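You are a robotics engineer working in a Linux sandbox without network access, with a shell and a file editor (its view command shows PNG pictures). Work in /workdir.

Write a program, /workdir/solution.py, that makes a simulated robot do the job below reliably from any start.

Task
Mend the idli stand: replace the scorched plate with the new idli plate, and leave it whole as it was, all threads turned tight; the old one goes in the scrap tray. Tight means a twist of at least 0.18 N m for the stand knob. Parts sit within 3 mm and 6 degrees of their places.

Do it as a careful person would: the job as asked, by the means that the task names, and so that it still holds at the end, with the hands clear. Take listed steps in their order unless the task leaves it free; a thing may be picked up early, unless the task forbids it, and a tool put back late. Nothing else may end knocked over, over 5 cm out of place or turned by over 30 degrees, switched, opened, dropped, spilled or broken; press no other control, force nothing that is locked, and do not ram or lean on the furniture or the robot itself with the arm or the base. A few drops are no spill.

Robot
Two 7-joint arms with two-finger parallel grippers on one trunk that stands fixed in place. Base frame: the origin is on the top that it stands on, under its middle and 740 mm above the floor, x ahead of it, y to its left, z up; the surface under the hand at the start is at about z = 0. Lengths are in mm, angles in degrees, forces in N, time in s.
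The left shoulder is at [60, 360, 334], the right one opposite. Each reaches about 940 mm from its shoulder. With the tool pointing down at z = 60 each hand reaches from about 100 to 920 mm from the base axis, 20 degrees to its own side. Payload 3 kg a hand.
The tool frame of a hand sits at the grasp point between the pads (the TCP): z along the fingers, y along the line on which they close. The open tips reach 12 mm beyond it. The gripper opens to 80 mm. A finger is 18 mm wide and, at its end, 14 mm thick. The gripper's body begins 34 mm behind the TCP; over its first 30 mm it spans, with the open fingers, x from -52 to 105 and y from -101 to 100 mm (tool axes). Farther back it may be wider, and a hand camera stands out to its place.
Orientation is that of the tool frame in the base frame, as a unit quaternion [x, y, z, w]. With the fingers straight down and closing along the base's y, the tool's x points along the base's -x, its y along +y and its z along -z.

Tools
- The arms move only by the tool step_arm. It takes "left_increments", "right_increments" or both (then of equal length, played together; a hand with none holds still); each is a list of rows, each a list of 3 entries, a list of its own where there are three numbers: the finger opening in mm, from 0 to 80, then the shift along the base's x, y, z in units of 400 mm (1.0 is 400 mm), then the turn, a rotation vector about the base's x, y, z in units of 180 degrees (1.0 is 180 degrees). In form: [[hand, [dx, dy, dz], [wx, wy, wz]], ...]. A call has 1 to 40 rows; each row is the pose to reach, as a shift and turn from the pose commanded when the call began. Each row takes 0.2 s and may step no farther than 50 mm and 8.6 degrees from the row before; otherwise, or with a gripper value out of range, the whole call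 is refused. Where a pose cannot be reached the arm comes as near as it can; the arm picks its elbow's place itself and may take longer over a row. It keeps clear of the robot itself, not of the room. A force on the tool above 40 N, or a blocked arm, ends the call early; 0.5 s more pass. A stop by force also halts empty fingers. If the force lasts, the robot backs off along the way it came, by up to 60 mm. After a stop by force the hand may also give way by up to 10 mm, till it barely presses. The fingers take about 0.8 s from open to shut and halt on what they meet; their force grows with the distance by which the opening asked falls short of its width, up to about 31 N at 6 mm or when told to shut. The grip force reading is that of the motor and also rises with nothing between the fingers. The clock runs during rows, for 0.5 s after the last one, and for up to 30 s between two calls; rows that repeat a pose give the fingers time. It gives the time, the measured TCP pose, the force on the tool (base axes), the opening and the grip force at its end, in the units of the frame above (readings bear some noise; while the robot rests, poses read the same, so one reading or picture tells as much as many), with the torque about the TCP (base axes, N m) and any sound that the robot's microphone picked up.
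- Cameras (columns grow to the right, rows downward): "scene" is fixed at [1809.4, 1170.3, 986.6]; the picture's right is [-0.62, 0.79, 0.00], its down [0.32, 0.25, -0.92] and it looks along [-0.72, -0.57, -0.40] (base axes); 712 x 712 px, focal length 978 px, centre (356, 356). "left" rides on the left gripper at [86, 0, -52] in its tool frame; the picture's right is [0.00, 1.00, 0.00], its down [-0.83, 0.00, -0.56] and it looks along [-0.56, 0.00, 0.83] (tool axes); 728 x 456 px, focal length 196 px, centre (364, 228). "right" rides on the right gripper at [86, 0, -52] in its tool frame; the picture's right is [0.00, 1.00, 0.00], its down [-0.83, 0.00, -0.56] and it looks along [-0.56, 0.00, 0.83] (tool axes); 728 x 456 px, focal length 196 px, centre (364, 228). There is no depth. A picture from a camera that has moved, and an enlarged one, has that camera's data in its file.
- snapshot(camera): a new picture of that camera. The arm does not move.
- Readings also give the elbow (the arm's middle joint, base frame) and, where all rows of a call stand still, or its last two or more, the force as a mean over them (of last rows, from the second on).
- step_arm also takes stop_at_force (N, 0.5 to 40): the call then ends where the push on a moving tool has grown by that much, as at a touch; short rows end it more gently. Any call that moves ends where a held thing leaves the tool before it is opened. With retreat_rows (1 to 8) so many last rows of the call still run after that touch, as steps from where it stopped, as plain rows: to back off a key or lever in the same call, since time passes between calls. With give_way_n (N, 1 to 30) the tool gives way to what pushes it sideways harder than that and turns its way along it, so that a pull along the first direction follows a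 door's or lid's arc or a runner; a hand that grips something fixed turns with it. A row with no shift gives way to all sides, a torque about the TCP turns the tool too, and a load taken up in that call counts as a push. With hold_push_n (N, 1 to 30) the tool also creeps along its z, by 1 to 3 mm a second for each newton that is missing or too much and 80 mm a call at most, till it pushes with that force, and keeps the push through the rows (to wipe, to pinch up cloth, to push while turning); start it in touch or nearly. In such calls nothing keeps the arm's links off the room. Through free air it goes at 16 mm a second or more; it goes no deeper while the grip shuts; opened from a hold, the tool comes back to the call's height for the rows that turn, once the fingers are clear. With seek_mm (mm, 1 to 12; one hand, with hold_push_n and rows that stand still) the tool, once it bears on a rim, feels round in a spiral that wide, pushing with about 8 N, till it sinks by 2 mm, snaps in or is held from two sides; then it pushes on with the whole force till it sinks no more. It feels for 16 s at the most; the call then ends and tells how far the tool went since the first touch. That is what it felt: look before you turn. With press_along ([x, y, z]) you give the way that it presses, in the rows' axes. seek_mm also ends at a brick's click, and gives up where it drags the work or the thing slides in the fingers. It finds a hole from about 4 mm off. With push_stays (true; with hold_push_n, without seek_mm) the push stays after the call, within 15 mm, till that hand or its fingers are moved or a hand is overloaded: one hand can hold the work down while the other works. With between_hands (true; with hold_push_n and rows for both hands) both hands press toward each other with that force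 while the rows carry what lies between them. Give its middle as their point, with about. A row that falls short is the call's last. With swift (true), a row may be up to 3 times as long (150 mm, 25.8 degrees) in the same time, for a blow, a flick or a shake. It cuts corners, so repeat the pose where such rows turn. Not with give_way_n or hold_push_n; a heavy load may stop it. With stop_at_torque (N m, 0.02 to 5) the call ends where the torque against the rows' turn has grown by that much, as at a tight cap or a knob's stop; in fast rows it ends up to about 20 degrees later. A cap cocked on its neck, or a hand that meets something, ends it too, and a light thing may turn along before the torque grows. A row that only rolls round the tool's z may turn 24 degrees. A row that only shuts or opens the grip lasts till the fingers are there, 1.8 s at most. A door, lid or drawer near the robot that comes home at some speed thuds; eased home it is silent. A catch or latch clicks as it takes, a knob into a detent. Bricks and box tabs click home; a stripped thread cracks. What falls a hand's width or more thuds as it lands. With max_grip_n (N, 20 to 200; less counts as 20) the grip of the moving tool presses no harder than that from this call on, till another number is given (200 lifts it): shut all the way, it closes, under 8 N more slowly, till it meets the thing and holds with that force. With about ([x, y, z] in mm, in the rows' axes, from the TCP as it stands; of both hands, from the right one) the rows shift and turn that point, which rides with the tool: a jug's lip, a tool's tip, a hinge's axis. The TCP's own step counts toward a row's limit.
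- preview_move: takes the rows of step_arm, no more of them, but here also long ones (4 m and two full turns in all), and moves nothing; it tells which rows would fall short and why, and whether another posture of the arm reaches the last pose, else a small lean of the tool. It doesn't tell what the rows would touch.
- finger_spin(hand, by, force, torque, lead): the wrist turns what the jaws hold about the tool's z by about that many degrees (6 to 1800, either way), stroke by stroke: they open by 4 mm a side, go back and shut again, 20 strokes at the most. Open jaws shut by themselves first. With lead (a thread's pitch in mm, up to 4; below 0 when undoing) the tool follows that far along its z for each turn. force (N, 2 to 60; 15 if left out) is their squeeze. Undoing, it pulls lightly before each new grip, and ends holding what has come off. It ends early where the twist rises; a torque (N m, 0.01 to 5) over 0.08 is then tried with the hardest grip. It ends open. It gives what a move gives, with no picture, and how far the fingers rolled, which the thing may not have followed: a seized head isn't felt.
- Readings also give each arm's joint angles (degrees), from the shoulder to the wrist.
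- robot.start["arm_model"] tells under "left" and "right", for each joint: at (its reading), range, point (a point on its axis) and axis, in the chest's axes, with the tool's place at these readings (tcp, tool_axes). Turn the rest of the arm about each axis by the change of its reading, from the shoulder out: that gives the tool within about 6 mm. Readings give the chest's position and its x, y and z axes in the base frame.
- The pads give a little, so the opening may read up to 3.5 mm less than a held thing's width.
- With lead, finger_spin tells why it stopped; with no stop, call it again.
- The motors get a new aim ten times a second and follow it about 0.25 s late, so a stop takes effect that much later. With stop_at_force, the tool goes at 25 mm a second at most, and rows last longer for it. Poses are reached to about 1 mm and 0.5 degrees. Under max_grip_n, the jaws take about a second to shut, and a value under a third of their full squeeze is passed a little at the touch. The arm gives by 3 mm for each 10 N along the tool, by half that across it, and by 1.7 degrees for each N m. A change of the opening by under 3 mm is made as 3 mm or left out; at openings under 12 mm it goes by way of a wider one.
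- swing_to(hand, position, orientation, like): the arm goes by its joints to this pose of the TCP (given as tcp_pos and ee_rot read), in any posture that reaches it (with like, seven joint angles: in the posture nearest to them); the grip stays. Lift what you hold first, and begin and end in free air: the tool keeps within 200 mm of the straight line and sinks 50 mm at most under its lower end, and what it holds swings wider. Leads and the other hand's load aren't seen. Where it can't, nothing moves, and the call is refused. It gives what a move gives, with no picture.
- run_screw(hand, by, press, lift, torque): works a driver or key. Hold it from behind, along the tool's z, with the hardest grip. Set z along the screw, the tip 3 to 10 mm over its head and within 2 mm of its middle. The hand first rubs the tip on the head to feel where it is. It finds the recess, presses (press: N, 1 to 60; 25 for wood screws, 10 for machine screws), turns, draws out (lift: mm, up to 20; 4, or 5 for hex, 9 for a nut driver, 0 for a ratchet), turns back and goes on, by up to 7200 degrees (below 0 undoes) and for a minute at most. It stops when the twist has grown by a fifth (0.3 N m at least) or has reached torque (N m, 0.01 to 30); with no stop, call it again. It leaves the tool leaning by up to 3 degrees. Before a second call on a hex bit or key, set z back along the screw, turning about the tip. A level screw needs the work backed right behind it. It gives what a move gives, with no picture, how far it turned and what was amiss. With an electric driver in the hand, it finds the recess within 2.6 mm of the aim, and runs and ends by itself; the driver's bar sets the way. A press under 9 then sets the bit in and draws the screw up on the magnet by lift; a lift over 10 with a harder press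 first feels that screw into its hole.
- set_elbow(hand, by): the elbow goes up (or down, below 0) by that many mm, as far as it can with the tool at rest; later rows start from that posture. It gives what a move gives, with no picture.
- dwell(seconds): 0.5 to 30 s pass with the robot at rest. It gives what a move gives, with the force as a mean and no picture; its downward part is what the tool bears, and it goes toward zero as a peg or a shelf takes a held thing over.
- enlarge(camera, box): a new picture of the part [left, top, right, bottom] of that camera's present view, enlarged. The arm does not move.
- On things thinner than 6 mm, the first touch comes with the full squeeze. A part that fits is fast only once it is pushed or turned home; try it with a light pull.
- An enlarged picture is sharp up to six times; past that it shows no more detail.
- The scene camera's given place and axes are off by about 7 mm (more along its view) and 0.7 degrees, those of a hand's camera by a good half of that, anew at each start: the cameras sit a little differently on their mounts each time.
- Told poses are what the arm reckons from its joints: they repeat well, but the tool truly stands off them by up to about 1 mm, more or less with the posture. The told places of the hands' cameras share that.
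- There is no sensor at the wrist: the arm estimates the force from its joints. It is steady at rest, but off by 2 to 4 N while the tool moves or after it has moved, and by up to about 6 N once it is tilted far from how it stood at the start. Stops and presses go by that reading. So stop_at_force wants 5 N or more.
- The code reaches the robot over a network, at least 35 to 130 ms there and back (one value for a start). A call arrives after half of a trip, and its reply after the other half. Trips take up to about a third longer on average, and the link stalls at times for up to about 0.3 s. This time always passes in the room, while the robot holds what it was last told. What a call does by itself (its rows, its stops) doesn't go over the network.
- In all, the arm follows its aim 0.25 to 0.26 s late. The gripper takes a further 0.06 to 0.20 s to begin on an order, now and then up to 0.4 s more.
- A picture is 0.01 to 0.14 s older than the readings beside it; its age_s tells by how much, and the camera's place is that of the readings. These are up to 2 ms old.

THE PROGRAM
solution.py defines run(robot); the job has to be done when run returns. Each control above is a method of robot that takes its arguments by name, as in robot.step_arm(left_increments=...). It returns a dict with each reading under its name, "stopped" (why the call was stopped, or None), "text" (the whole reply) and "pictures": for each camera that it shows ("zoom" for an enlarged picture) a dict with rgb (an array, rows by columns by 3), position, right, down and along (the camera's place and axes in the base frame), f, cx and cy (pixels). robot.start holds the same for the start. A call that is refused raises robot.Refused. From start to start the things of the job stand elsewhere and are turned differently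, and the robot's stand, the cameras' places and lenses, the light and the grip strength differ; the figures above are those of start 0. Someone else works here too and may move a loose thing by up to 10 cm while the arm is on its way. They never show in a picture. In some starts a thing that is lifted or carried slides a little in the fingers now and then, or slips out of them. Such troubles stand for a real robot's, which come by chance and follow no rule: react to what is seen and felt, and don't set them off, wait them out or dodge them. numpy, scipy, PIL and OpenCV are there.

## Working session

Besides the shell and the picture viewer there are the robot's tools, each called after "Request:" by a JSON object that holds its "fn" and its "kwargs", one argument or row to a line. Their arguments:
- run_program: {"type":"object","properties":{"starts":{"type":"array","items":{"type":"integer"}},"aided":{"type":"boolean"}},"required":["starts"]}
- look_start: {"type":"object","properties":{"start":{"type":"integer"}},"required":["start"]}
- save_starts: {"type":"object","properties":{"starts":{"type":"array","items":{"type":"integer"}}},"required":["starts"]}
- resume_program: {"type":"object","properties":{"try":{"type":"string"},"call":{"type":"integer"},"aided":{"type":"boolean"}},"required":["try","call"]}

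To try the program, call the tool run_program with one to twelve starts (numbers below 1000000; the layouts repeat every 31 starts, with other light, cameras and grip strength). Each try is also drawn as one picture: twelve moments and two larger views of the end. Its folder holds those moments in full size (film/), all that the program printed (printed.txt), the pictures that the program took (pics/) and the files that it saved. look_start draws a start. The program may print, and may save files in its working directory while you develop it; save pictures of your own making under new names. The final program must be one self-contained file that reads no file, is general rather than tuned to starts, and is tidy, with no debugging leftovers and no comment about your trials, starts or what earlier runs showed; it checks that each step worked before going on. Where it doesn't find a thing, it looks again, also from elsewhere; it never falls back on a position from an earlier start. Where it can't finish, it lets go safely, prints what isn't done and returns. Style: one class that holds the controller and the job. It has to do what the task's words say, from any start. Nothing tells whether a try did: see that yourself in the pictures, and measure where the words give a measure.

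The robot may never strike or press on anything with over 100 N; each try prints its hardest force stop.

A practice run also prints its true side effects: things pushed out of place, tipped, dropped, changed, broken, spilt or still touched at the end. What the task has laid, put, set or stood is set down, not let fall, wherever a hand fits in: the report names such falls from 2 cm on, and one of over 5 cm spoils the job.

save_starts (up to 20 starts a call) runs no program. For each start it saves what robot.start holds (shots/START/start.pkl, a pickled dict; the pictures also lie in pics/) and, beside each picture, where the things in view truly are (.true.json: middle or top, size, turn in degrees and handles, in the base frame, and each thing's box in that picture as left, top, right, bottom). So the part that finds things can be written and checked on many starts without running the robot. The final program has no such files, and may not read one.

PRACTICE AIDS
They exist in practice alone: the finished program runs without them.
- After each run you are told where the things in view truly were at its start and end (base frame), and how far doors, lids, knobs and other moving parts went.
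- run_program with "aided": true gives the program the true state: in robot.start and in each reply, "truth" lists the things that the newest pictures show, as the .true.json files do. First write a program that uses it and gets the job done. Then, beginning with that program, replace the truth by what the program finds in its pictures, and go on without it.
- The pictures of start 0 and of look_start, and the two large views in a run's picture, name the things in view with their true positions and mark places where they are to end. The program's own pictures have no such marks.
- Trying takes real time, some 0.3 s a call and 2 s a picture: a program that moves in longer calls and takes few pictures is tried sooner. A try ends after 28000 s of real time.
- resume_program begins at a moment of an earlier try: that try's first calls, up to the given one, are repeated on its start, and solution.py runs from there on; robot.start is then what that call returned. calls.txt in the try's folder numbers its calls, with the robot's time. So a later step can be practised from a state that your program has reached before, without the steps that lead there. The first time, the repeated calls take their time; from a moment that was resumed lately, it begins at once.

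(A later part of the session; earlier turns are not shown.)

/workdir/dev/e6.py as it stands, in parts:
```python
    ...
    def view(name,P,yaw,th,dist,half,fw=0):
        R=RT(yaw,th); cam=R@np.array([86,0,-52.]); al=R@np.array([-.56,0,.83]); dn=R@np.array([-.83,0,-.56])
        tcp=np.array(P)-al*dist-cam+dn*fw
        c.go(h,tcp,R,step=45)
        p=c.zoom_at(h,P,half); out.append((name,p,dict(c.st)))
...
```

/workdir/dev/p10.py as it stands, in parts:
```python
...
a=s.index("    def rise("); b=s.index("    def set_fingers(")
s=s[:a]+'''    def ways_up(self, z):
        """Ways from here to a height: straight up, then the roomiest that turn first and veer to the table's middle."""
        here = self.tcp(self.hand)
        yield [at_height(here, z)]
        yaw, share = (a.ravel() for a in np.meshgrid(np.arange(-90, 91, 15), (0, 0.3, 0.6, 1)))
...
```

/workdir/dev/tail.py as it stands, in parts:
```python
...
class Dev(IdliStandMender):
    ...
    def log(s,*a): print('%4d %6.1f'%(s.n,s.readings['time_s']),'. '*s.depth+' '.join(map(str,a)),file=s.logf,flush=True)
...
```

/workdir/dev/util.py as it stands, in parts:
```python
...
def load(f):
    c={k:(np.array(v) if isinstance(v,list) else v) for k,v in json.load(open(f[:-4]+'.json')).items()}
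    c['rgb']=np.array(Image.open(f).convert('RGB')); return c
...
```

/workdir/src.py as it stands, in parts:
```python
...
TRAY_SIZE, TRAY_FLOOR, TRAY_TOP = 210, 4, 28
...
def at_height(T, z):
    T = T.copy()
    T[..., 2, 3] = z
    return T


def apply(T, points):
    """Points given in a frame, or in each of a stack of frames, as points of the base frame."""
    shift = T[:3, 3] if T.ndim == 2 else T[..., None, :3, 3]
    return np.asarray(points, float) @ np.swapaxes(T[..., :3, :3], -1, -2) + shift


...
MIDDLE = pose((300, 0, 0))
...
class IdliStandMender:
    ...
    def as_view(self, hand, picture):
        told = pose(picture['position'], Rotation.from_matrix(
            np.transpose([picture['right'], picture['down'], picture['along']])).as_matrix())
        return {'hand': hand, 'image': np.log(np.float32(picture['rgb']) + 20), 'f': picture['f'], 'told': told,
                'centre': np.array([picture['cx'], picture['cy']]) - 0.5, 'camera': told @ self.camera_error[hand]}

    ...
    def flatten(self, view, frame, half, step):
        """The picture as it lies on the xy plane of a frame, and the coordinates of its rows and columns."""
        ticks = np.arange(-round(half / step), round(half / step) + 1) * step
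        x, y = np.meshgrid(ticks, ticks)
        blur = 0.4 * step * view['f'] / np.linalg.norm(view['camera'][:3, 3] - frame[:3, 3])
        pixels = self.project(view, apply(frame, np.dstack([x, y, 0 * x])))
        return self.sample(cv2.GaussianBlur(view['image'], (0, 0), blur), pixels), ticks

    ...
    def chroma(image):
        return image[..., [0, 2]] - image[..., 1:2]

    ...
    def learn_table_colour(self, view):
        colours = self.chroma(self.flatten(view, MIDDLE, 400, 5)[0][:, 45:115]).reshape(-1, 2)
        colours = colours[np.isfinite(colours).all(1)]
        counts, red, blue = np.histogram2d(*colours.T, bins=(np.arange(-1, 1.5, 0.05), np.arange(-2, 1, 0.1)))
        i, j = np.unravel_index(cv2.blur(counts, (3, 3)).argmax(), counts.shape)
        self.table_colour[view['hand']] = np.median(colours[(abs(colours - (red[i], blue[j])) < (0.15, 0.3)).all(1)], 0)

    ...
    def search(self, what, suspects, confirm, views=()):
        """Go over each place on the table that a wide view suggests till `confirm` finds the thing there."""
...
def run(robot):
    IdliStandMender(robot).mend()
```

View /tmp/a.png

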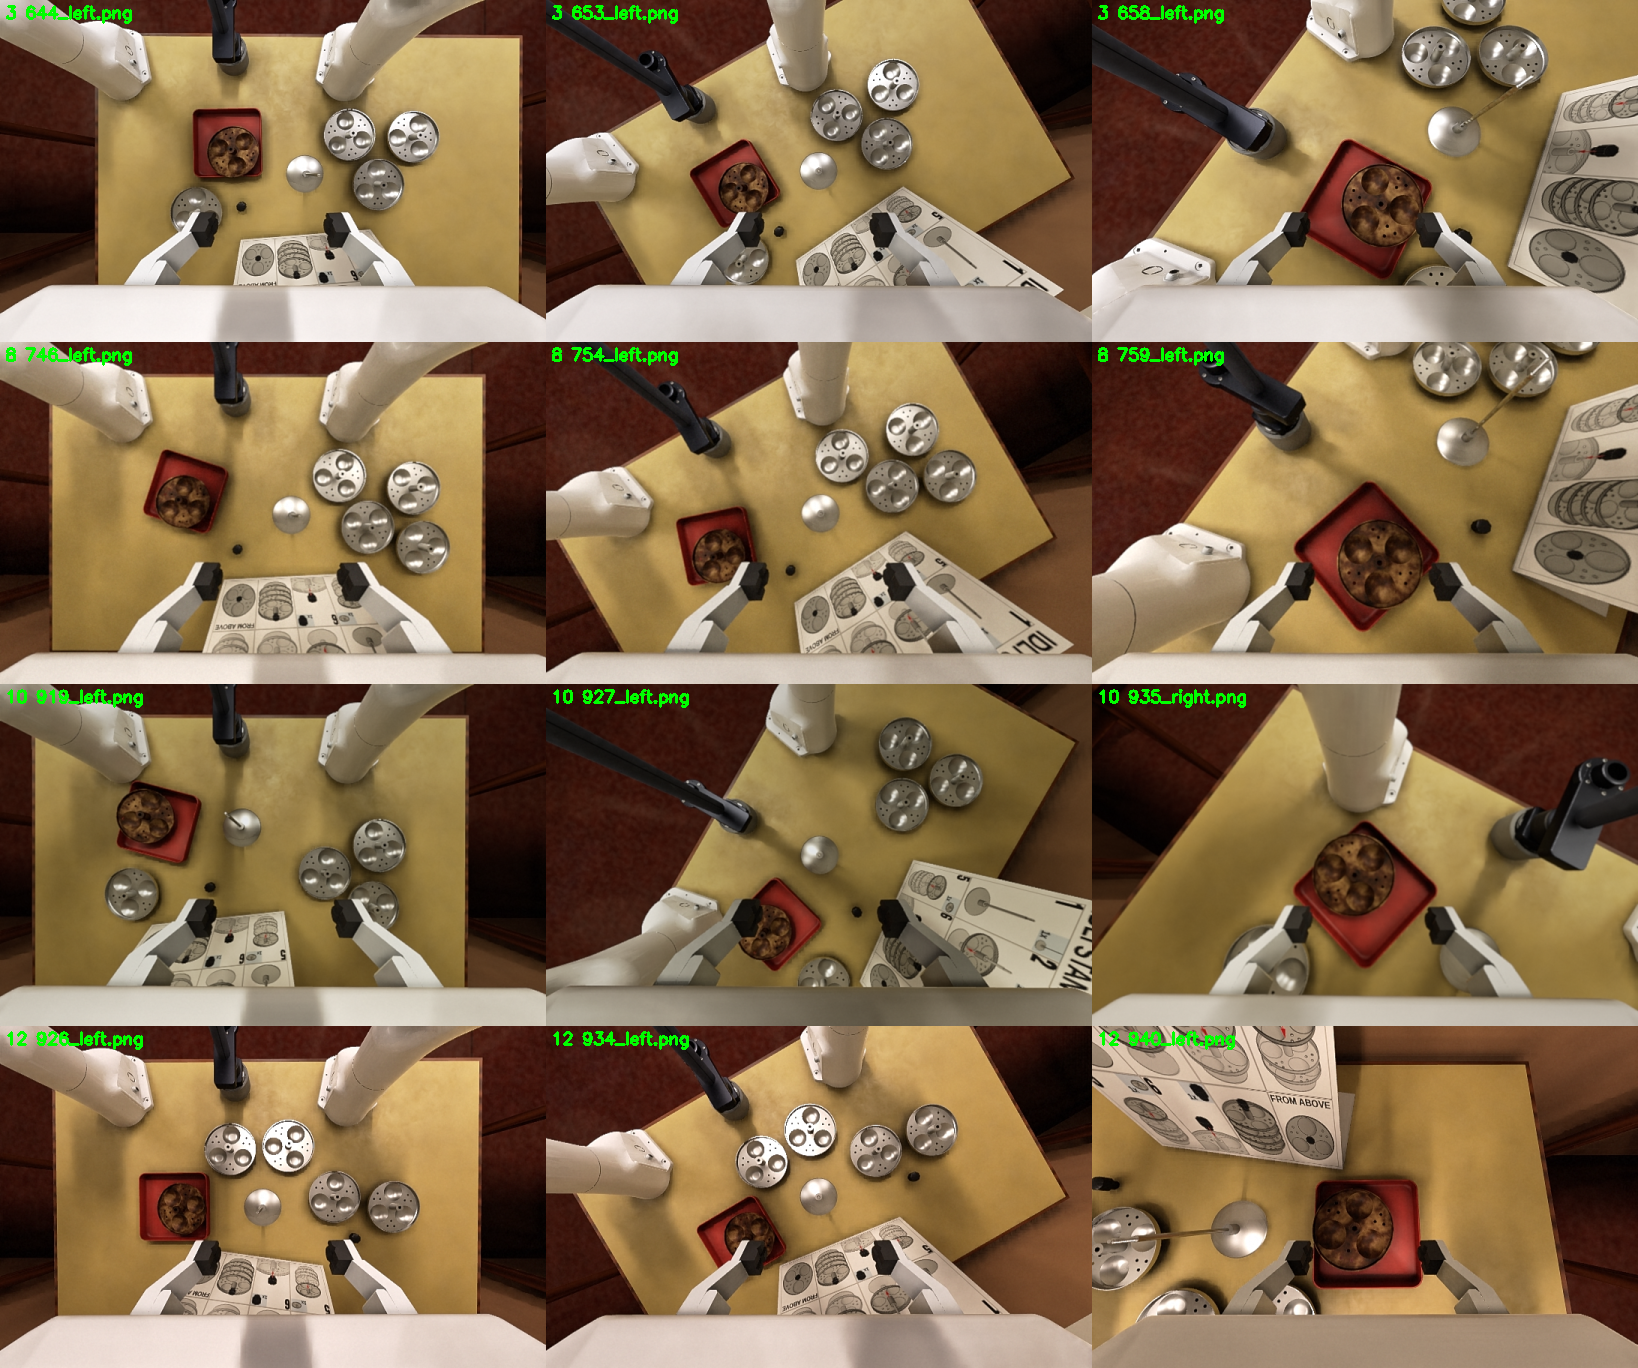

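```bash
cd /workdir && sed -n 432,640p src.py
```

```text
    def postures(self, hand, goals, swivels=(0, -30, 30, -60, 60)):
        """For each goal, postures with the elbow swung aside by about those angles, and their margins."""
        side, swivel = SIDE[hand], np.tile(swivels, len(goals))
        goals = np.repeat(goals, len(swivels), 0)
        bearing = heading_of(goals[:, :2, 3] - 210 * goals[:, :2, 2] - self.shoulder(hand))
        seeds = np.tile([0.0, 10, 0, 115, 0, 60, 0], (len(goals), 1))
        seeds[:, 0], seeds[:, 2] = -side * (bearing + swivel), 0.8 * side * swivel
        seeds[:, 6] = wrap(side * (yaw_of(goals) - bearing) + 45) - 45
        joints, margin = self.track(hand, seeds, goals, 25)
        return joints.reshape(-1, len(swivels), 7), (margin - abs(joints[:, 2]) / 10).reshape(-1, len(swivels))

    def legs(self, hand, grip, drop, roll):
        """The way from the grip to the drop and up from there, as (tool pose, whether the load is carried across).

        The rolls on the knob allow for the stand's creeping toward the other arm.
        """
        def rolled(T):
            return [T @ pose(rotation=turn('z', a)) for a in (roll / 2, roll, 0, -roll / 2, -roll, 0)]

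        over_grip, over_drop = at_height(grip, self.cruise), at_height(drop, self.cruise)
        crept = pose((*polar(roll / 10, heading_of(self.shoulder(hand) * (1, -1) - self.stand[:2, 3])), roll / 10)) @ drop
        way = [(T, False) for T in (rolled(grip) if roll and apart(grip, self.stand).max() < 30 else [])]
        way += [(self.between(hand, grip, over_grip, s), False) for s in (0.5, 1)]
        way += [(self.between(hand, over_grip, over_drop, s), True) for s in np.arange(1, 11) / 10]
        way += [(self.between(hand, over_drop, drop, s), False) for s in (0.5, 1)]
        way += [(T, False) for T in (rolled(crept) if roll and apart(drop, self.stand).max() < 30 else [])]
        return way + [(over_drop, False), (at_height(drop, HIGH), False)]

    def routes(self, pairs, load, roll):
        """The pairs of grip and drop that an arm has a clear way for, best first, as (hand, joints, grip, drop)."""
        found = []
        grips, index = np.unique(pairs[:, 0], axis=0, return_inverse=True)
        for hand in SIDE:
            joints, margin = self.postures(hand, grips)
            pair, posture = np.nonzero(((margin > 0) & (margin >= np.sort(margin, 1)[:, -2:-1]))[index.ravel()])
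            if not len(pair):
                continue
            grip, drop = pairs[pair, 0], pairs[pair, 1]
            joints, margin = self.track(hand, joints[index.ravel()[pair], posture], grip, 0)
            for T, carried in self.legs(hand, grip, drop, roll):
                alive = margin > 0
                if alive.any():
                    joints[alive], left = self.track(hand, joints[alive], T[alive], load=load if carried else NO_LOAD)
                    margin[alive] = np.minimum(margin[alive], left)
            effort = apart(grip, drop) + abs(wrap(yaw_of(drop) - yaw_of(grip))) + 2 * abs(joints[:, 2]) + abs(joints[:, 4])
            merit = margin - effort / 30 + 4 * (hand == self.hand)
            found += [(merit[i], hand, joints[i], grip[i], drop[i]) for i in np.nonzero(margin > 0)[0]]
        return [route[1:] for route in sorted(found, key=lambda route: -route[0])]

    def set_out(self, choices, load=NO_LOAD, roll=0, heights=(HOVER, HIGH)):
        """Choose a route that the arm confirms and hover over its far end; return (grip, drop), or None.

        The choices are stacks of such pairs; they and the heights to travel at come in order of preference.
        """
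        for self.cruise, pairs in itertools.product(heights, filter(len, choices)):
            failed = []
            for hand, joints, grip, drop in self.routes(pairs, load, roll):
                if any(sum(other == hand and alike(end, T) for other, T in failed) > 1 for end in (grip, drop)):
                    continue
                self.take_turn(hand)
                way = [T for T, _ in self.legs(hand, grip, drop, roll)][::-1] + [grip]
                if not self.swing(hand, way[0], joints):
                    failed.append((hand, drop))
                elif not self.in_reach(way):
                    failed.append((hand, grip if self.in_reach(way[:len(way) // 2]) else drop))
                else:
                    self.lift(self.cruise)
                    self.call('dwell', seconds=0.5)
                    return grip, drop
                if len(failed) > 12:
                    break
        return None

    def stopovers(self, spots, goal, lean, load, roll=0):
        """Those of the spots from which the arms have the most ways on to the goal."""
        if not len(spots):
            return spots
        self.cruise = HOVER
        pairs = np.concatenate([transfers(spot, [goal], (-60, 0, 60), [lean], np.arange(-180, 180, 30)) for spot in spots])
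        starts = [grip[:3, 3] for _, _, grip, _ in self.routes(pairs, load, roll)]
        spots, counts = np.unique(np.reshape(starts, (-1, 3)), axis=0, return_counts=True)
        return spots[counts > counts.max(initial=0) / 3]

    def room(self, points, handled=None):
        """How far points of the table are from the things on it, but for the one being handled."""
        taken = [(self.tray, 0.65 * TRAY_SIZE)] + [(T, 20) for T in self.blocked]
        taken += [] if handled == STAND else [(self.stand, PLATE_RADIUS + 25)]
        taken += [(T, 40 if name == KNOB else PLATE_RADIUS + self.overlap(T))
                  for name, T in self.lying.items() if name != handled]
        return np.min([np.linalg.norm(points[..., :2] - T[:2, 3], axis=-1) - size for T, size in taken], 0)

    def has_room(self, poses, handled):
        """For each tool pose, whether a hand that comes so low keeps off the other things."""
        balls, radii = apply(poses, HAND_BALLS[:, :3]), HAND_BALLS[:, 3]
        return ((self.room(balls, handled) > radii) | (balls[..., 2] - radii > HUB_TOP + 4)).all(-1)

    def with_room(self, pairs, handled):
        return pairs[self.has_room(pairs, handled).all(1)]

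    # ------------------------------------------------------------------ seeing

    def as_view(self, hand, picture):
        told = pose(picture['position'], Rotation.from_matrix(
            np.transpose([picture['right'], picture['down'], picture['along']])).as_matrix())
        return {'hand': hand, 'image': np.log(np.float32(picture['rgb']) + 20), 'f': picture['f'], 'told': told,
                'centre': np.array([picture['cx'], picture['cy']]) - 0.5, 'camera': told @ self.camera_error[hand]}

    def look(self, point=None, radius=None):
        """The working hand's view: all of it, or enlarged round a point; None if that is out of sight."""
        hand = self.hand
        if point is None:
            return self.as_view(hand, self.robot.snapshot(camera=hand)['pictures'][hand])
        view = self.blank_view[hand]
        view = dict(view, camera=self.tcp(hand) @ view['camera'] @ self.camera_error[hand])
        size = np.array(view['image'].shape[1::-1])
        if (abs(self.project(view, point) - size / 2) > size / 2).any():
            return None
        ring = np.clip(self.project(view, outline([(*point, radius, 16)])[0]), 0, size)
        half = size / 2 * np.clip((np.ptp(ring, axis=0) / size).max(), 1 / 6, 1)
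        middle = np.clip((ring.min(0) + ring.max(0)) / 2, half, size - half)
        box = np.r_[middle - half, middle + half].round().astype(int).tolist()
        return self.as_view(hand, self.robot.enlarge(camera=hand, box=box)['pictures']['zoom'])

    @staticmethod
    def project(view, points):
        local = apply(np.linalg.inv(view['camera']), points)
        return view['centre'] + view['f'] * local[..., :2] / np.maximum(local[..., 2:], 1e-3)

    @staticmethod
    def sample(image, pixels, how=cv2.INTER_LINEAR):
        return cv2.remap(image, np.float32(np.clip(pixels, -99, 9999)), None, how, borderValue=(np.nan,) * 4)

    def flatten(self, view, frame, half, step):
        """The picture as it lies on the xy plane of a frame, and the coordinates of its rows and columns."""
        ticks = np.arange(-round(half / step), round(half / step) + 1) * step
        x, y = np.meshgrid(ticks, ticks)
        blur = 0.4 * step * view['f'] / np.linalg.norm(view['camera'][:3, 3] - frame[:3, 3])
        pixels = self.project(view, apply(frame, np.dstack([x, y, 0 * x])))
        return self.sample(cv2.GaussianBlur(view['image'], (0, 0), blur), pixels), ticks

    @staticmethod
    def edges(image):
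        """Gradients with their angle doubled, so that either contrast counts alike; and their noise level."""
        gradient = cv2.Sobel(image, -1, 1, 0) + 1j * cv2.Sobel(image, -1, 0, 1)
        field = (gradient ** 2).sum(2)
        return np.nan_to_num(field), np.nanmedian(np.r_[abs(field).ravel(), 0]) + 1e-4

    def match(self, view, guess, reach, model, count=1, step=1.5):
        """The places near the guess, in its plane, where the model's outline lies best on edges."""
        points, normals = model
        frame = guess @ pose((0, 0, points[0, 2]))
        size = int(100 / step)
        flat, ticks = self.flatten(view, frame, reach + size * step, step)
        field, noise = self.edges(flat)
        field = field / (abs(field) + 6 * noise + 0.1)
        field = cv2.GaussianBlur(np.float32(np.dstack([field.real, field.imag])), (0, 0), 0.7)
        eye = apply(np.linalg.inv(frame), view['camera'][:3, 3])
        grow = eye[2] / (eye[2] - points[:, 2:] + points[0, 2])
        yaws = np.arange(-60, 60, 5) if model is FLAT else [0]
        scores = []
        for yaw in yaws:
            spots = eye[:2] + (points @ turn('z', yaw)[:2].T - eye[:2]) * grow
            column, row = np.clip(np.round(spots / step).astype(int) + size, 0, 2 * size).T
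            way = (normals @ turn('z', yaw).T @ [1, 1j, 0]) ** 2
            kernel = np.zeros((2 * size + 1, 2 * size + 1, 2), np.float32)
            np.add.at(kernel, (row, column), np.c_[way.real, way.imag] / len(way))
            scores.append(cv2.matchTemplate(field, kernel, cv2.TM_CCORR))
        scores, ticks, found = np.array(scores), ticks[size:-size], []
        for _ in range(count):
            k, row, column = np.unravel_index(scores.argmax(), scores.shape)
            found.append((scores.max(), guess @ pose((ticks[column], ticks[row], 0), turn('z', yaws[k]))))
            scores[:, np.hypot(ticks[:, None] - ticks[row], ticks - ticks[column]) < 60] = -1
        return found

    def fit(self, view, T, model, spans, freedom=6):
        """Draw the model's outline onto ever nearer edges; return its pose and the share that lies on one."""
        points, normals = model
        scale = view['f'] / np.linalg.norm(view['camera'][:3, 3] - T[:3, 3])
        field, noise = self.edges(cv2.GaussianBlur(view['image'], (0, 0), 0.8))
        field = np.float32(np.dstack([field.real, field.imag]))
        for span in spans:
            span = max(span * scale, 1.5)
            pixels = self.project(view, apply(T, points))
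            along = self.project(view, apply(T, points + 0.01 * np.cross([0, 0, 1], normals))) - pixels
            across = along[:, ::-1] * [1, -1] / (np.linalg.norm(along, axis=1, keepdims=True) + 1e-12)
            offsets = np.arange(-span, span + 0.01, 0.2)
            values = np.nan_to_num(self.sample(field, pixels[:, None] + offsets[:, None] * across[:, None], cv2.INTER_CUBIC))
            values = (values @ [1, 1j]) * np.conj(across @ [1, 1j])[:, None] ** 2
            inner = values.real[:, 1:-1]
            peaks = ((inner >= values.real[:, 2:]) & (inner > values.real[:, :-2]) & (inner > 3 * noise)
                     & (inner > abs(values.imag[:, 1:-1])))
            seen = peaks.any(1)
            if seen.sum() < 12:
                return T, 0
            best = (peaks * abs(inner) ** 0.25 * np.exp(-(offsets[1:-1] / span) ** 2)).argmax(1)
            targets = pixels + offsets[1:-1][best, None] * across

            def miss(v):
                moved = T @ nudge(np.pad(v, (0, 6 - freedom)))
                return np.sum((self.project(view, apply(moved, points[seen])) - targets[seen]) * across[seen], 1)

            result = least_squares(miss, np.zeros(freedom), loss='cauchy', f_scale=span / 4, max_nfev=12)
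            T = T @ nudge(np.pad(result.x, (0, 6 - freedom)))
        return T, np.sum(abs(result.fun) < span / 2) / len(points)

    def find_plate(self, view, guess, reach, shifts=((0, 0), (8, 0), (-8, 0), (16, 0), (-16, 0))):
        """The pose of a plate near the guess, or None; `shifts` are changes of height and pitch to try."""
        best, best_share = None, 0.33
        for rise, pitch in shifts if view else ():
```

```bash
cd /workdir && sed -n 1216,1332p src.py; cat dev/trace.py | head -60; for n in 5 24 0; do echo "=== $n"; grep "INJECT\|TRAYTRUTH\|! \|see_lying\|held thing" runs/076_start$n/log.txt | awk '/INJECT/{f=1} f' | cut -c1-200; done
```

```text
        self.settle(gap @ scoop_pose(side, z=70))
        self.push(gap @ scoop_pose(side), 5, 6, 2)
        self.missing = name
        del self.lying[name]
        self.move(gap @ scoop_pose(side, 53), 5)
        for tilt, bank, deeper in ((16, 59, 2), (28, 68, 6), (42, 60, 9), (55, 40, 12), (57, 22, 12)):
            edge = polar(2 * PLATE_RADIUS, tilt) - (PLATE_RADIUS + 3, 0)
            self.move(gap @ scoop_pose(side, *edge - polar(40, -bank), bank) @ pose((0, 0, deeper)), 8)
        self.set_fingers(24)
        self.move(self.tcp(self.hand) @ pose((0, 0, 6)), 4)
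        self.close_on(name, EDGE_WIDTH)
        self.refuge = spot @ scoop_pose(-side, 41, 79)
        self.move(pose(gap[:3, :3] @ (45, 0, 10)) @ self.tcp(self.hand), 12)
        self.lift(HIGH, step=20)
        self.move(at_height(self.refuge, HIGH), 25, arc=True)
        self.lift(125, step=25)
        self.move(self.refuge, 5, touch=5)
        self.set_fingers(80)
        self.move(spot @ scoop_pose(-side, 51), 5)
        self.move(spot @ scoop_pose(-side, 85), 4)
        self.release()
        self.lying[name] = spot
        self.see_lying(name, 90)

    def wanted_yaw(self, level):
        """The yaw that keeps the stack's stagger, by the median of what the plates had."""
        return self.yaws[-1] + np.median(wrap(np.array(self.yaws) - self.yaws[-1], 120)) + self.lag + STAGGER * level

    def restack(self):
        """Thread the next plate onto the rod."""
        level = len(self.stack)
        name = self.wanted[level]
        twist = wrap(self.wanted_yaw(level) - yaw_of(self.lying[name]), 120)
        turns = [angle for angle in (twist - 120, twist, twist + 120) if abs(angle) < 165]
        goal = *self.stand[:2, 3], self.seat(level) + HUB_TOP + 3
        route = self.set_out([transfers(apply(self.lying[name], (0, 0, HUB_TOP)), [goal], turns, [LEAN])], PLATE_LOAD)
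        if route is None:
            return self.shift(name)
        grip, drop = route
        self.check_stand()
        held = self.fetch_from_table(name, grip, GRIP_DEPTH if level else GRIP_DEPTH - 2)

        def seated(held):
            plate = self.level_pose(drop @ held, self.seat(level))
            plate = plate @ pose(rotation=turn('z', wrap(self.wanted_yaw(level) - yaw_of(plate), 120)))
            plate[:2, 3] = self.stand[:2, 3]
            return plate @ np.linalg.inv(held)

        held = self.see_held(held)
        self.cross(seated(held))
        goal = seated(self.see_held(held))
        self.thread(goal, ROD_TOP - self.seat(level) - HUB_BOTTOM)
        self.refuge = at_height(self.tcp(self.hand), max(goal[2, 3], LOWEST_ON_ROD + 4))
        self.set_down(self.refuge)
        self.stack.append(name)
        self.missing = None
        self.check_stand()

    def thread(self, goal, rise, wiggle=0):
        """Get the held thing's bore over the rod's tip, which it meets that far above the goal."""
        for over in SIDESTEPS @ at_height(goal, goal[2, 3] + rise + 4):
            self.move(over, 10)
            self.settle(over)
            self.move(at_height(over, over[2, 3] - 13), 3, touch=6)
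            for angle in (-wiggle, wiggle, 0):
                if self.tcp(self.hand)[2, 3] < over[2, 3] - 9:
                    return
                if angle:
                    self.roll(angle, 6, hold_push_n=12)
            self.lift(over[2, 3], step=5)
        raise RuntimeError('the bore does not find the rod')

    def top_error(self):
        """How far the top plate has to be turned to keep the stagger."""
        return wrap(self.wanted_yaw(len(self.stack) - 1) - yaw_of(self.top), 120)

    def top_gap(self):
        return self.top[2, 3] - self.seat(len(self.stack) - 1)

    def align_top(self):
        """Raise the top plate a little on the rod, turn it into place and seat it."""
        level = len(self.stack) - 1
        hub = *self.stand[:2, 3], self.seat(level) + HUB_TOP
        route = self.set_out([transfers(hub, [hub], [self.top_error()], [LEAN])], heights=[HOVER])
        if route is None:
            raise RuntimeError('no arm has a clear way to the top plate')
        self.check_stand()
        self.grip_top(route[0])
        self.count = None
        goal = self.stand @ pose(rotation=turn('z', self.top_error())) @ np.linalg.inv(self.stand) @ self.refuge
        self.push(at_height(self.refuge, goal[2, 3] + 5), 5, 10)
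        self.move(at_height(goal, goal[2, 3] + 5), 3)
        self.set_down(at_height(goal, max(goal[2, 3] - self.top_gap(), LOWEST_ON_ROD + 4)))
        self.check_stand()

    # ------------------------------------------------------------------ handling the knob

    def knob_seat(self):
        """Where the TCP is when it grips the knob that is screwed down."""
        return np.array([*self.stand[:2, 3], KNOB_SEAT + KNOB_GRIP])

    def knob_grip(self, like):
        """The tool pose, turned like another, that grips the knob on the rod."""
        rise = THREAD_LENGTH * np.clip(1 - self.screwed / THREAD_ANGLE, 0, 1)
        return pose(self.knob_seat() + (0, 0, rise), like[:3, :3])

    def reach_round_knob(self, grip):
        self.set_fingers(48)
        self.settle(at_height(grip, grip[2, 3] + 28))
        self.push(grip, 8, 6, 2)

    def hold_knob(self):
        self.set_fingers(0)
        if not self.holds(KNOB_WIDTH):
            raise RuntimeError('the fingers missed the knob')

    def leave_tight_knob(self):
import sys,glob,json,pickle,cv2,numpy as np
sys.path.insert(0,'/workdir')
from src import *
class R: start=pickle.load(open('/workdir/shots/339/start.pkl','rb'))
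d=IdliStandMender(R)
guess=pose((250,243,108)); last=None
for f in sorted(glob.glob('runs/069_start339/pics/*zoom.png'),key=lambda f:int(f.split('/')[-1].split('_')[0])):
    n=int(f.split('/')[-1].split('_')[0])
    if n<int(sys.argv[1]) or n>int(sys.argv[2]): continue
    j=json.load(open(f[:-3]+'json')); j['rgb']=cv2.imread(f)[...,::-1]
    v=d.as_view('right',j); T=d.find_plate(v,guess,45,((0,0),))
    c=v['camera']
    if T is not None: guess=pose((*T[:2,3],108))
    print(n,'cam',c[:3,3].round().astype(int),'yaw',int(heading_of(c[:,0]))-90,'' if T is None else (T[:2,3].round().astype(int).tolist(),int(yaw_of(T))%120),end=' | ')
=== 5
 350  566.0 . INJECT 100 [-100.   -1.]
 357  581.3 . ! unstack RuntimeError('something is under what the left hand is setting down') at ['unstack', 'lay', 'lay_plate', 'set_down'] <174.9 -133.3 78.0 y-60.1 t137.8> 19.5
 388  632.3 . see_lying r scorched plate 110 -> <183.1 -136.7 12.8 y-57.3 t12.7> q0.64
 390  632.3 TRAYTRUTH inspected False scorched plate [187.0, -136.0, 34.0] t13 | scrap None tNone | scrap tray [274.0, -131.0, 14.0] t0 || told <278.9 -130.4 4.0 y-0.0 t0.0> <183.1 -136.7 12.8 y-57.3 
 398  640.3 . see_lying r scorched plate 110 -> <182.7 -137.7 13.7 y-57.1 t12.6> q0.61
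 401  643.2 . see_lying r scorched plate 20 -> <182.3 -138.0 13.8 y-57.1 t12.9> q0.67
 423  675.9 . see_lying r scorched plate 25 -> <277.7 -130.1 4.2 y-59.0 t0.3> q0.67
 433  685.9 . see_lying r scorched plate 110 -> <278.5 -129.9 3.1 y-58.9 t1.2> q0.52
 435  685.9 TRAYTRUTH inspected True scorched plate [277.0, -130.0, 25.0] t0 | scrap None tNone | scrap tray [274.0, -131.0, 14.0] t0 || told <276.7 -130.7 4.0 y-0.0 t0.0> <278.5 -129.9 3.1 y-58.9 t1.
 443  692.8 . see_lying r scorched plate 110 -> <278.4 -130.3 3.6 y-59.0 t1.1> q0.58
 446  695.8 . see_lying r scorched plate 20 -> <277.6 -130.4 4.0 y-59.1 t0.5> q0.65
 456  706.9 . STOP step_arm right [277.6, -129.2, 149.7] F [-1.3, -2.2, -0.6] M [0.02, 0.38, -0.17] w 12.0 stopped in row 5 (right hand): the held thing left the tool; the commanded pose is now the me
 456  708.5 . ! shift RuntimeError('the right hand stopped in row 5 (right hand): the held thing left the tool; the commanded pose is now the measured one') at ['shift', 'fetch_from_table', 'move'] <2
 481  746.1 . see_lying l scorched plate 110 -> <282.7 -140.8 4.6 y-61.0 t0.2> q0.88
 483  746.1 TRAYTRUTH inspected True scorched plate [283.0, -140.0, 25.0] t0 | scrap None tNone | scrap tray [274.0, -131.0, 14.0] t0 || told <275.4 -131.4 4.0 y-0.0 t0.0> <282.7 -140.8 4.6 y-61.0 t0.
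 491  753.1 . see_lying l scorched plate 110 -> <282.7 -140.4 4.4 y-61.0 t0.2> q0.89
 494  756.0 . see_lying l scorched plate 20 -> <282.7 -140.5 4.1 y-61.0 t0.1> q0.91
 505  770.3 . INJECT 42 [ 32. -27.]
 517  788.1 . see_lying l scorched plate 25 -> <310.6 -161.1 12.3 y-61.4 t9.0> q0.96
 527  799.6 . see_lying l scorched plate 110 -> <310.6 -161.3 12.7 y-61.4 t9.1> q0.89
 529  799.6 TRAYTRUTH inspected False scorched plate [308.0, -159.0, 33.0] t9 | scrap None tNone | scrap tray [275.0, -133.0, 14.0] t0 || told <275.6 -132.9 4.0 y-0.0 t0.0> <310.6 -161.3 12.7 y-61.4 t
 537  807.4 . see_lying l scorched plate 110 -> <310.6 -161.2 12.5 y-61.3 t9.1> q0.84
 540  810.2 . see_lying l scorched plate 20 -> <310.3 -161.4 12.2 y-61.4 t9.0> q0.94
 559  839.7 . see_lying l scorched plate 25 -> <275.4 -133.8 4.1 y-61.9 t0.1> q0.97
 569  850.1 . see_lying l scorched plate 110 -> <275.6 -133.7 4.7 y-61.9 t0.2> q0.85
 571  850.1 TRAYTRUTH inspected True scorched plate [275.0, -133.0, 25.0] t0 | scrap None tNone | scrap tray [275.0, -133.0, 14.0] t0 || told <276.3 -133.4 4.0 y-0.0 t0.0> <275.6 -133.7 4.7 y-61.9 t0.
 579  857.0 . see_lying l scorched plate 110 -> <275.4 -133.5 4.5 y-61.9 t0.0> q0.86
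 582  860.0 . see_lying l scorched plate 20 -> <275.5 -133.5 3.9 y-61.9 t0.1> q0.91
 593  874.3 . INJECT 80 [-79. -15.]
 605  893.3 . see_lying l scorched plate 25 -> <193.8 -149.5 13.1 y-60.8 t12.5> q0.95
 615  903.0 . see_lying l scorched plate 110 -> <193.4 -149.4 13.6 y-60.8 t12.7> q0.84
 617  903.0 TRAYTRUTH inspected False scorched plate [198.0, -148.0, 34.0] t13 | scrap None tNone | scrap tray [284.0, -133.0, 14.0] t0 || told <279.4 -133.6 4.0 y-0.0 t0.0> <193.4 -149.4 13.6 y-60.8 
 625  910.6 . see_lying l scorched plate 110 -> <193.7 -149.2 13.4 y-60.8 t12.7> q0.80
 628  913.4 . see_lying l scorched plate 20 -> <193.8 -149.3 13.4 y-60.8 t12.5> q0.88
 650  945.5 . see_lying l scorched plate 25 -> <284.6 -132.4 3.9 y-61.3 t0.0> q0.94
 660  955.5 . see_lying l scorched plate 110 -> <284.5 -132.7 4.4 y-61.3 t0.3> q0.87
 662  955.5 TRAYTRUTH inspected True scorched plate [285.0, -132.0, 25.0] t0 | scrap None tNone | scrap tray [284.0, -133.0, 14.0] t0 || told <285.5 -132.9 4.0 y-0.0 t0.0> <284.5 -132.7 4.4 y-61.3 t0.
 670  962.3 . see_lying l scorched plate 110 -> <284.5 -132.3 4.3 y-61.3 t0.1> q0.89
 673  965.3 . see_lying l scorched plate 20 -> <284.6 -132.5 4.0 y-61.3 t0.1> q0.91
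 681  976.9 . INJECT 33 [ -1. -33.]
 693  995.0 . see_lying l scorched plate 25 -> <286.5 -170.9 9.0 y-65.5 t7.5> q0.97
 703 1006.3 . see_lying l scorched plate 110 -> <286.7 -170.8 9.0 y-65.5 t7.5> q0.88
 705 1006.3 TRAYTRUTH inspected False scorched plate [285.0, -168.0, 30.0] t7 | scrap None tNone | scrap tray [285.0, -138.0, 14.0] t0 || told <286.3 -137.3 4.0 y-0.0 t0.0> <286.7 -170.8 9.0 y-65.5 t7
 713 1014.0 . see_lying l scorched plate 110 -> <286.5 -170.9 8.8 y-65.5 t7.5> q0.88
 716 1016.8 . see_lying l scorched plate 20 -> <286.6 -170.9 8.7 y-65.5 t7.4> q0.93
 738 1048.5 . see_lying l scorched plate 25 -> <287.0 -141.4 4.0 y-63.0 t0.0> q0.95
 748 1059.0 . see_lying l scorched plate 110 -> <286.9 -141.3 4.6 y-63.0 t0.3> q0.88
 750 1059.0 TRAYTRUTH inspected True scorched plate [287.0, -141.0, 25.0] t0 | scrap None tNone | scrap tray [285.0, -138.0, 14.0] t0 || told <286.2 -138.0 4.0 y-0.0 t0.0> <286.9 -141.3 4.6 y-63.0 t0.
=== 24
 358  559.2 . INJECT 60 [55. 25.]
 366  575.3 . ! unstack RuntimeError('something is under what the left hand is setting down') at ['unstack', 'lay', 'lay_plate', 'set_down'] <263.1 -60.1 74.0 y-60.1 t138.2> 20.2
 392  605.5 . see_lying l scorched plate 110 -> <270.0 -54.9 16.0 y15.0 t16.5> q0.88
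 394  605.5 TRAYTRUTH inspected False scorched plate [266.0, -56.0, 36.0] t17 | scrap None tNone | scrap tray [217.0, -78.0, 14.0] t0 || told <216.0 -77.9 4.0 y-0.0 t0.0> <270.0 -54.9 16.0 y15.0 t16.5
 402  612.9 . see_lying l scorched plate 110 -> <270.0 -55.1 15.7 y15.0 t16.5> q0.82
 405  615.6 . see_lying l scorched plate 20 -> <270.4 -55.0 15.3 y15.0 t16.5> q0.88
 427  646.9 . see_lying l scorched plate 25 -> <216.0 -79.1 4.2 y14.3 t0.1> q0.94
 437  656.6 . see_lying l scorched plate 110 -> <215.7 -79.5 4.8 y14.3 t0.2> q0.86
 439  656.6 TRAYTRUTH inspected True scorched plate [217.0, -79.0, 25.0] t0 | scrap None tNone | scrap tray [217.0, -78.0, 14.0] t0 || told <216.7 -79.0 4.0 y-0.0 t0.0> <215.7 -79.5 4.8 y14.3 t0.2>
 447  663.8 . see_lying l scorched plate 110 -> <216.0 -79.4 4.4 y14.3 t0.2> q0.84
 450  666.6 . see_lying l scorched plate 20 -> <216.3 -79.5 4.1 y14.3 t0.2> q0.90
 461  680.5 . INJECT 80 [39. 70.]
 468  693.3 . ! shift RuntimeError('something is under what the left hand is setting down') at ['shift', 'lay', 'lay_plate', 'set_down'] <255.2 -11.1 66.2 y-59.8 t138.5> 20.2
 492  717.6 . see_lying l scorched plate 110 -> <255.6 -7.8 23.8 y16.9 t18.4> q0.80
 494  717.6 TRAYTRUTH inspected False scorched plate [254.0, -13.0, 43.0] t19 | scrap None tNone | scrap tray [217.0, -78.0, 14.0] t0 || told <216.2 -78.4 4.0 y-0.0 t0.0> <255.6 -7.8 23.8 y16.9 t18.4>
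 502  725.3 . see_lying l scorched plate 110 -> <255.8 -7.7 23.0 y16.9 t18.6> q0.78
 505  728.0 . see_lying l scorched plate 20 -> <256.2 -7.7 23.1 y17.0 t18.5> q0.88
 527  759.2 . see_lying l scorched plate 25 -> <215.3 -79.6 4.0 y15.8 t0.2> q0.92
 537  769.6 . see_lying l scorched plate 110 -> <215.0 -79.5 4.5 y15.8 t0.3> q0.89
 539  769.6 TRAYTRUTH inspected True scorched plate [216.0, -79.0, 25.0] t0 | scrap None tNone | scrap tray [217.0, -78.0, 14.0] t0 || told <216.3 -78.7 4.0 y-0.0 t0.0> <215.0 -79.5 4.5 y15.8 t0.3>
 547  776.8 . see_lying l scorched plate 110 -> <215.0 -79.5 4.4 y15.8 t0.3> q0.84
 550  779.6 . see_lying l scorched plate 20 -> <215.5 -79.4 4.1 y15.8 t0.2> q0.91
 561  793.5 . INJECT 27 [  4. -27.]
 573  811.2 . see_lying l scorched plate 25 -> <220.8 -109.2 9.3 y14.8 t5.3> q0.94
 583  820.0 . see_lying l scorched plate 110 -> <220.3 -109.1 9.8 y14.8 t5.3> q0.87
 585  820.0 TRAYTRUTH inspected False scorched plate [221.0, -107.0, 30.0] t5 | scrap None tNone | scrap tray [217.0, -78.0, 14.0] t0 || told <216.5 -78.7 4.0 y-0.0 t0.0> <220.3 -109.1 9.8 y14.8 t5.3>
 593  826.7 . see_lying l scorched plate 110 -> <220.7 -109.0 9.4 y14.8 t5.2> q0.86
 596  829.3 . see_lying l scorched plate 20 -> <221.0 -109.0 9.4 y14.8 t5.2> q0.92
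 618  860.3 . see_lying l scorched plate 25 -> <216.2 -80.4 4.1 y15.2 t0.2> q0.95
 628  869.0 . see_lying l scorched plate 110 -> <215.8 -80.6 4.5 y15.2 t0.2> q0.88
 630  869.0 TRAYTRUTH inspected True scorched plate [217.0, -80.0, 25.0] t0 | scrap None tNone | scrap tray [217.0, -78.0, 14.0] t0 || told <216.6 -78.7 4.0 y-0.0 t0.0> <215.8 -80.6 4.5 y15.2 t0.2>
 638  875.3 . see_lying l scorched plate 110 -> <216.2 -80.4 4.5 y15.2 t0.4> q0.86
 641  878.2 . see_lying l scorched plate 20 -> <216.6 -80.5 4.1 y15.2 t0.2> q0.88
 652  892.0 . INJECT 100 [ 34. -94.]
 659  905.4 . ! shift RuntimeError('something is under what the left hand is setting down') at ['shift', 'lay', 'lay_plate', 'set_down'] <252.0 -176.2 66.2 y-59.8 t137.7> 20.2
 683  937.8 . see_lying l scorched plate 110 -> <250.6 -170.9 23.5 y14.4 t19.0> q0.85
 685  937.8 TRAYTRUTH inspected False scorched plate [247.0, -165.0, 43.0] t19 | scrap None tNone | scrap tray [217.0, -78.0, 14.0] t0 || told <217.0 -79.1 4.0 y-0.0 t0.0> <250.6 -170.9 23.5 y14.4 t19
 693  948.5 . see_lying l scorched plate 110 -> <250.5 -171.5 23.4 y14.4 t19.0> q0.86
 696  951.2 . see_lying l scorched plate 20 -> <251.1 -171.2 23.2 y14.5 t18.7> q0.90
 718  982.7 . see_lying l scorched plate 25 -> <216.2 -78.7 4.1 y16.0 t0.2> q0.94
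 728  991.4 . see_lying l scorched plate 110 -> <215.8 -78.9 4.8 y16.0 t0.2> q0.86
 730  991.4 TRAYTRUTH inspected True scorched plate [217.0, -78.0, 25.0] t0 | scrap None tNone | scrap tray [217.0, -79.0, 14.0] t0 || told <216.6 -79.6 4.0 y-0.0 t0.0> <215.8 -78.9 4.8 y16.0 t0.2>
=== 0
 353  560.9 . INJECT 27 [-21.  17.]
 364  580.7 . see_lying l scorched plate 25 -> <175.6 140.8 4.3 y-14.0 t0.2> q0.95
 374  596.2 . see_lying l scorched plate 110 -> <175.3 140.9 5.0 y-14.1 t0.1> q0.88
 376  596.2 TRAYTRUTH inspected False scorched plate [176.0, 142.0, 25.0] t0 | scrap None tNone | scrap tray [196.0, 125.0, 14.0] t0 || told <194.5 123.7 4.0 y-0.0 t0.0> <175.3 140.9 5.0 y-14.1 t0.1>
 384  602.5 . see_lying l scorched plate 110 -> <175.3 140.9 4.6 y-14.1 t0.2> q0.91
 387  605.4 . see_lying l scorched plate 20 -> <175.9 141.1 4.0 y-14.0 t0.1> q0.89
 409  636.0 . see_lying l scorched plate 25 -> <194.5 123.8 4.2 y-10.2 t0.2> q0.96
 419  651.4 . see_lying l scorched plate 110 -> <194.1 124.0 5.1 y-10.3 t0.1> q0.89
 421  651.4 TRAYTRUTH inspected True scorched plate [195.0, 125.0, 25.0] t0 | scrap None tNone | scrap tray [196.0, 125.0, 14.0] t0 || told <193.8 123.9 4.0 y-0.0 t0.0> <194.1 124.0 5.1 y-10.3 t0.1>
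 429  657.8 . see_lying l scorched plate 110 -> <194.3 124.1 4.5 y-10.2 t0.1> q0.90
 432  660.7 . see_lying l scorched plate 20 -> <194.9 124.1 4.1 y-10.3 t0.2> q0.88
 443  674.7 . INJECT 60 [ 47. -37.]
 455  692.4 . see_lying l scorched plate 25 -> <244.3 82.8 14.3 y-8.2 t10.6> q0.91
 465  707.8 . see_lying l scorched plate 110 -> <244.0 83.0 14.4 y-8.2 t10.5> q0.82
 467  707.8 TRAYTRUTH inspected False scorched plate [242.0, 86.0, 35.0] t11 | scrap None tNone | scrap tray [200.0, 122.0, 14.0] t0 || told <197.6 121.3 4.0 y-0.0 t0.0> <244.0 83.0 14.4 y-8.2 t10.5>
 475  715.0 . see_lying l scorched plate 110 -> <244.3 82.7 14.5 y-8.2 t10.6> q0.79
 478  717.7 . see_lying l scorched plate 20 -> <244.5 82.9 14.2 y-8.2 t10.6> q0.90
 500  748.9 . see_lying l scorched plate 25 -> <199.4 120.2 4.1 y-7.7 t0.1> q0.96
 510  764.2 . see_lying l scorched plate 110 -> <199.2 120.0 4.7 y-7.7 t0.3> q0.91
 512  764.2 TRAYTRUTH inspected True scorched plate [200.0, 121.0, 25.0] t0 | scrap None tNone | scrap tray [200.0, 122.0, 14.0] t0 || told <197.8 120.6 4.0 y-0.0 t0.0> <199.2 120.0 4.7 y-7.7 t0.3>
 520  770.7 . see_lying l scorched plate 110 -> <199.4 120.5 4.7 y-7.7 t0.2> q0.86
 523  773.7 . see_lying l scorched plate 20 -> <199.6 120.2 4.1 y-7.7 t0.2> q0.88
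 534  787.6 . INJECT 42 [-12.  40.]
 546  805.5 . see_lying l scorched plate 25 -> <183.9 162.7 8.9 y0.9 t7.8> q0.95
 556  820.8 . see_lying l scorched plate 110 -> <183.7 162.7 9.2 y0.9 t7.8> q0.88
 558  820.8 TRAYTRUTH inspected False scorched plate [186.0, 161.0, 30.0] t8 | scrap None tNone | scrap tray [194.0, 130.0, 14.0] t0 || told <192.1 128.6 4.0 y-0.0 t0.0> <183.7 162.7 9.2 y0.9 t7.8>
 566  827.4 . see_lying l scorched plate 110 -> <183.7 162.9 9.4 y0.9 t7.8> q0.88
 569  830.0 . see_lying l scorched plate 20 -> <183.9 163.0 8.8 y0.9 t7.7> q0.88
 591  861.7 . see_lying l scorched plate 25 -> <192.8 128.8 4.2 y0.7 t0.2> q0.95
 601  877.0 . see_lying l scorched plate 110 -> <192.7 129.0 4.6 y0.7 t0.2> q0.89
 603  877.0 TRAYTRUTH inspected True scorched plate [193.0, 130.0, 25.0] t0 | scrap None tNone | scrap tray [194.0, 130.0, 14.0] t0 || told <192.1 129.2 4.0 y-0.0 t0.0> <192.7 129.0 4.6 y0.7 t0.2>
 611  883.6 . see_lying l scorched plate 110 -> <192.7 128.7 4.5 y0.7 t0.3> q0.89
 614  886.4 . see_lying l scorched plate 20 -> <193.2 129.0 4.3 y0.7 t0.2> q0.88
 625  900.3 . INJECT 33 [31. 11.]
 637  918.1 . see_lying l scorched plate 25 -> <226.2 139.8 8.2 y0.0 t6.8> q0.93
 647  933.3 . see_lying l scorched plate 110 -> <226.1 139.9 9.0 y0.0 t6.8> q0.86
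 649  933.3 TRAYTRUTH inspected False scorched plate [224.0, 141.0, 29.0] t7 | scrap None tNone | scrap tray [198.0, 131.0, 14.0] t0 || told <195.8 129.1 4.0 y-0.0 t0.0> <226.1 139.9 9.0 y0.0 t6.8>
 657  939.8 . see_lying l scorched plate 110 -> <226.3 139.7 8.9 y0.0 t6.7> q0.86
 660  942.4 . see_lying l scorched plate 20 -> <226.7 140.1 8.4 y0.0 t6.8> q0.84
 682  973.6 . see_lying l scorched plate 25 -> <196.0 129.1 4.0 y0.3 t0.1> q0.96
 692  988.9 . see_lying l scorched plate 110 -> <195.7 129.0 4.7 y0.3 t0.3> q0.87
 694  988.9 TRAYTRUTH inspected True scorched plate [196.0, 130.0, 25.0] t0 | scrap None tNone | scrap tray [198.0, 130.0, 14.0] t0 || told <195.4 129.0 4.0 y-0.0 t0.0> <195.7 129.0 4.7 y0.3 t0.3>
```

```bash
cd /workdir && python3 - <<'E'
import glob,re,numpy as np
flat=[];lean=[]
for f in glob.glob('runs/0[3-7]*_start*/log.txt'):
    for l in open(f):
        m=re.search(r'see_lying . scorched plate \d+ -> <(\S+) (\S+) (\S+) y\S+ t(\S+)> q(\S+)',l)
        if m:
            z,t,q=map(float,m.groups()[2:])
            (flat if z<6.5 else lean).append((t,z,q,f))
t=np.array([a[0] for a in flat]); print(len(t),np.percentile(t,[50,90,99,100])); print(sorted(flat)[-6:]); print(len(lean),sorted(lean)[:6])
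E
cat > dev/t_tray.py <<'E'
import sys,glob,json,pickle,cv2,os,re,numpy as np
sys.path.insert(0,'/workdir')
from src import *
from multiprocessing import Pool
def variants(d,view,guess,reach):
    flat,ticks=d.flatten(view,at_height(guess,TRAY_TOP-4),reach+TRAY_SIZE,3)
    red=np.uint8(d.chroma(flat)[...,0]-d.table_colour[view['hand']][0]>0.35)
    out=[]
    for mode in ('old','hull','hull+open'):
        r=None
        m=cv2.morphologyEx(red,cv2.MORPH_OPEN,np.ones((3,3))) if 'open' in mode else red
        for c in cv2.findContours(m,cv2.RETR_EXTERNAL,cv2.CHAIN_APPROX_SIMPLE)[0]:
            mid,sides,_=cv2.minAreaRect(c)
            area=9*cv2.contourArea(c if mode=='old' else cv2.convexHull(c))
            if np.all(abs(3*np.array(sides)-TRAY_SIZE)<20) and area>(0.5 if mode=='old' else 0.6)*TRAY_SIZE**2:
                r=apply(guess,(*(ticks[0]+3*np.array(mid)),0))[:2]; break
        out.append(r)
    return out
def one(run):
    class R: start=pickle.load(open('/workdir/shots/339/start.pkl','rb'))
    d=IdliStandMender(R); res=[]
    L=pickle.load(open('/workdir/dev/layouts.pkl','rb'))[int(run.split('start')[1])%31]['tray']
    for f in sorted(glob.glob(run+'/pics/*t.png'),key=lambda f:int(os.path.basename(f).split('_')[0])):
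        n=int(os.path.basename(f).split('_')[0]); hand=f.split('_')[-1][:-4]
        if n==0 or not os.path.exists(f[:-3]+'json'): continue
        j=json.load(open(f[:-3]+'json')); j['rgb']=cv2.imread(f)[...,::-1]
        v=d.as_view(hand,j)
        if hand not in d.table_colour: d.learn_table_colour(v)
        res.append((f,np.linalg.norm(v['camera'][:2,3]-L),[None if r is None else float(np.linalg.norm(r-L)) for r in variants(d,v,MIDDLE,500)]))
    return res
if __name__=='__main__':
    for pat in sys.argv[1:]:
        with Pool(8) as p: res=sum(p.map(one,sorted(glob.glob('runs/%s_start*'%pat))),[])
        print(pat,len(res))
        for k,name in enumerate(('old','hull','hull+open')):
            near=[r for r in res if r[1]<120]
            e=np.array([r[2][k] for r in res if r[2][k] is not None])
            print(' ',name,'found',len(e),'near',sum(r[2][k] is not None for r in near),'/',len(near),'err',np.percentile(e,[50,90,100]).round(1),[(r[0][5:],round(r[2][k])) for r in res if r[2][k] and r[2][k]>25][:6])
E
python3 dev/t_tray.py 076 075 069 061
```

```text
257 [ 0.2  0.4  1.8 10.1]
[(1.3, 2.2, 0.54, 'runs/076_start16/log.txt'), (1.5, 3.8, 0.59, 'runs/046_start131/log.txt'), (1.8, 2.1, 0.52, 'runs/076_start16/log.txt'), (1.8, 4.5, 0.5, 'runs/054_start230/log.txt'), (10.1, 4.8, 0.63, 'runs/045_start104/log.txt'), (10.1, 5.9, 0.87, 'runs/045_start104/log.txt')]
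107 [(0.1, 15.5, 0.81, 'runs/076_start12/log.txt'), (0.2, 15.5, 0.79, 'runs/076_start12/log.txt'), (0.2, 15.7, 0.95, 'runs/076_start12/log.txt'), (0.2, 15.9, 0.87, 'runs/076_start12/log.txt'), (4.8, 8.0, 0.55, 'runs/076_start16/log.txt'), (5.2, 9.0, 0.92, 'runs/076_start8/log.txt')]
076 776
  old found 518 near 317 / 424 err [  4.5   8.5 661.1] [('076_start12/pics/445_left.png', 661), ('076_start12/pics/475_left.png', 653), ('076_start18/pics/098_right.png', 404), ('076_start27/pics/459_left.png', 538), ('076_start27/pics/461_left.png', 539), ('076_start27/pics/462_left.png', 540)]
  hull found 705 near 422 / 424 err [  4.3   8.  661.1] [('076_start10/pics/796_left.png', 25), ('076_start12/pics/445_left.png', 661), ('076_start12/pics/475_left.png', 653), ('076_start18/pics/098_right.png', 404)]
  hull+open found 708 near 424 / 424 err [  4.4   8.  661.1] [('076_start12/pics/445_left.png', 661), ('076_start12/pics/475_left.png', 653), ('076_start18/pics/098_right.png', 403)]
075 77
  old found 68 near 34 / 34 err [ 4.8  9.1 25.7] [('075_start354/pics/936_right.png', 26)]
  hull found 68 near 34 / 34 err [ 4.8  9.1 25.7] [('075_start354/pics/936_right.png', 26)]
  hull+open found 69 near 34 / 34 err [ 5.   9.4 25.7] [('075_start354/pics/936_right.png', 26)]
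069 79
  old found 73 near 30 / 30 err [ 3.9 10.6 28. ] [('069_start334/pics/021_left.png', 28)]
  hull found 73 near 30 / 30 err [ 3.9 10.6 28. ] [('069_start334/pics/021_left.png', 28)]
  hull+open found 73 near 30 / 30 err [ 3.9 10.2 28. ] [('069_start334/pics/021_left.png', 28)]
061 79
  old found 72 near 33 / 33 err [ 4.9  9.4 18.6] []
  hull found 72 near 33 / 33 err [ 4.9  9.4 18.6] []
  hull+open found 71 near 33 / 33 err [ 4.8  9.2 16.1] []
```

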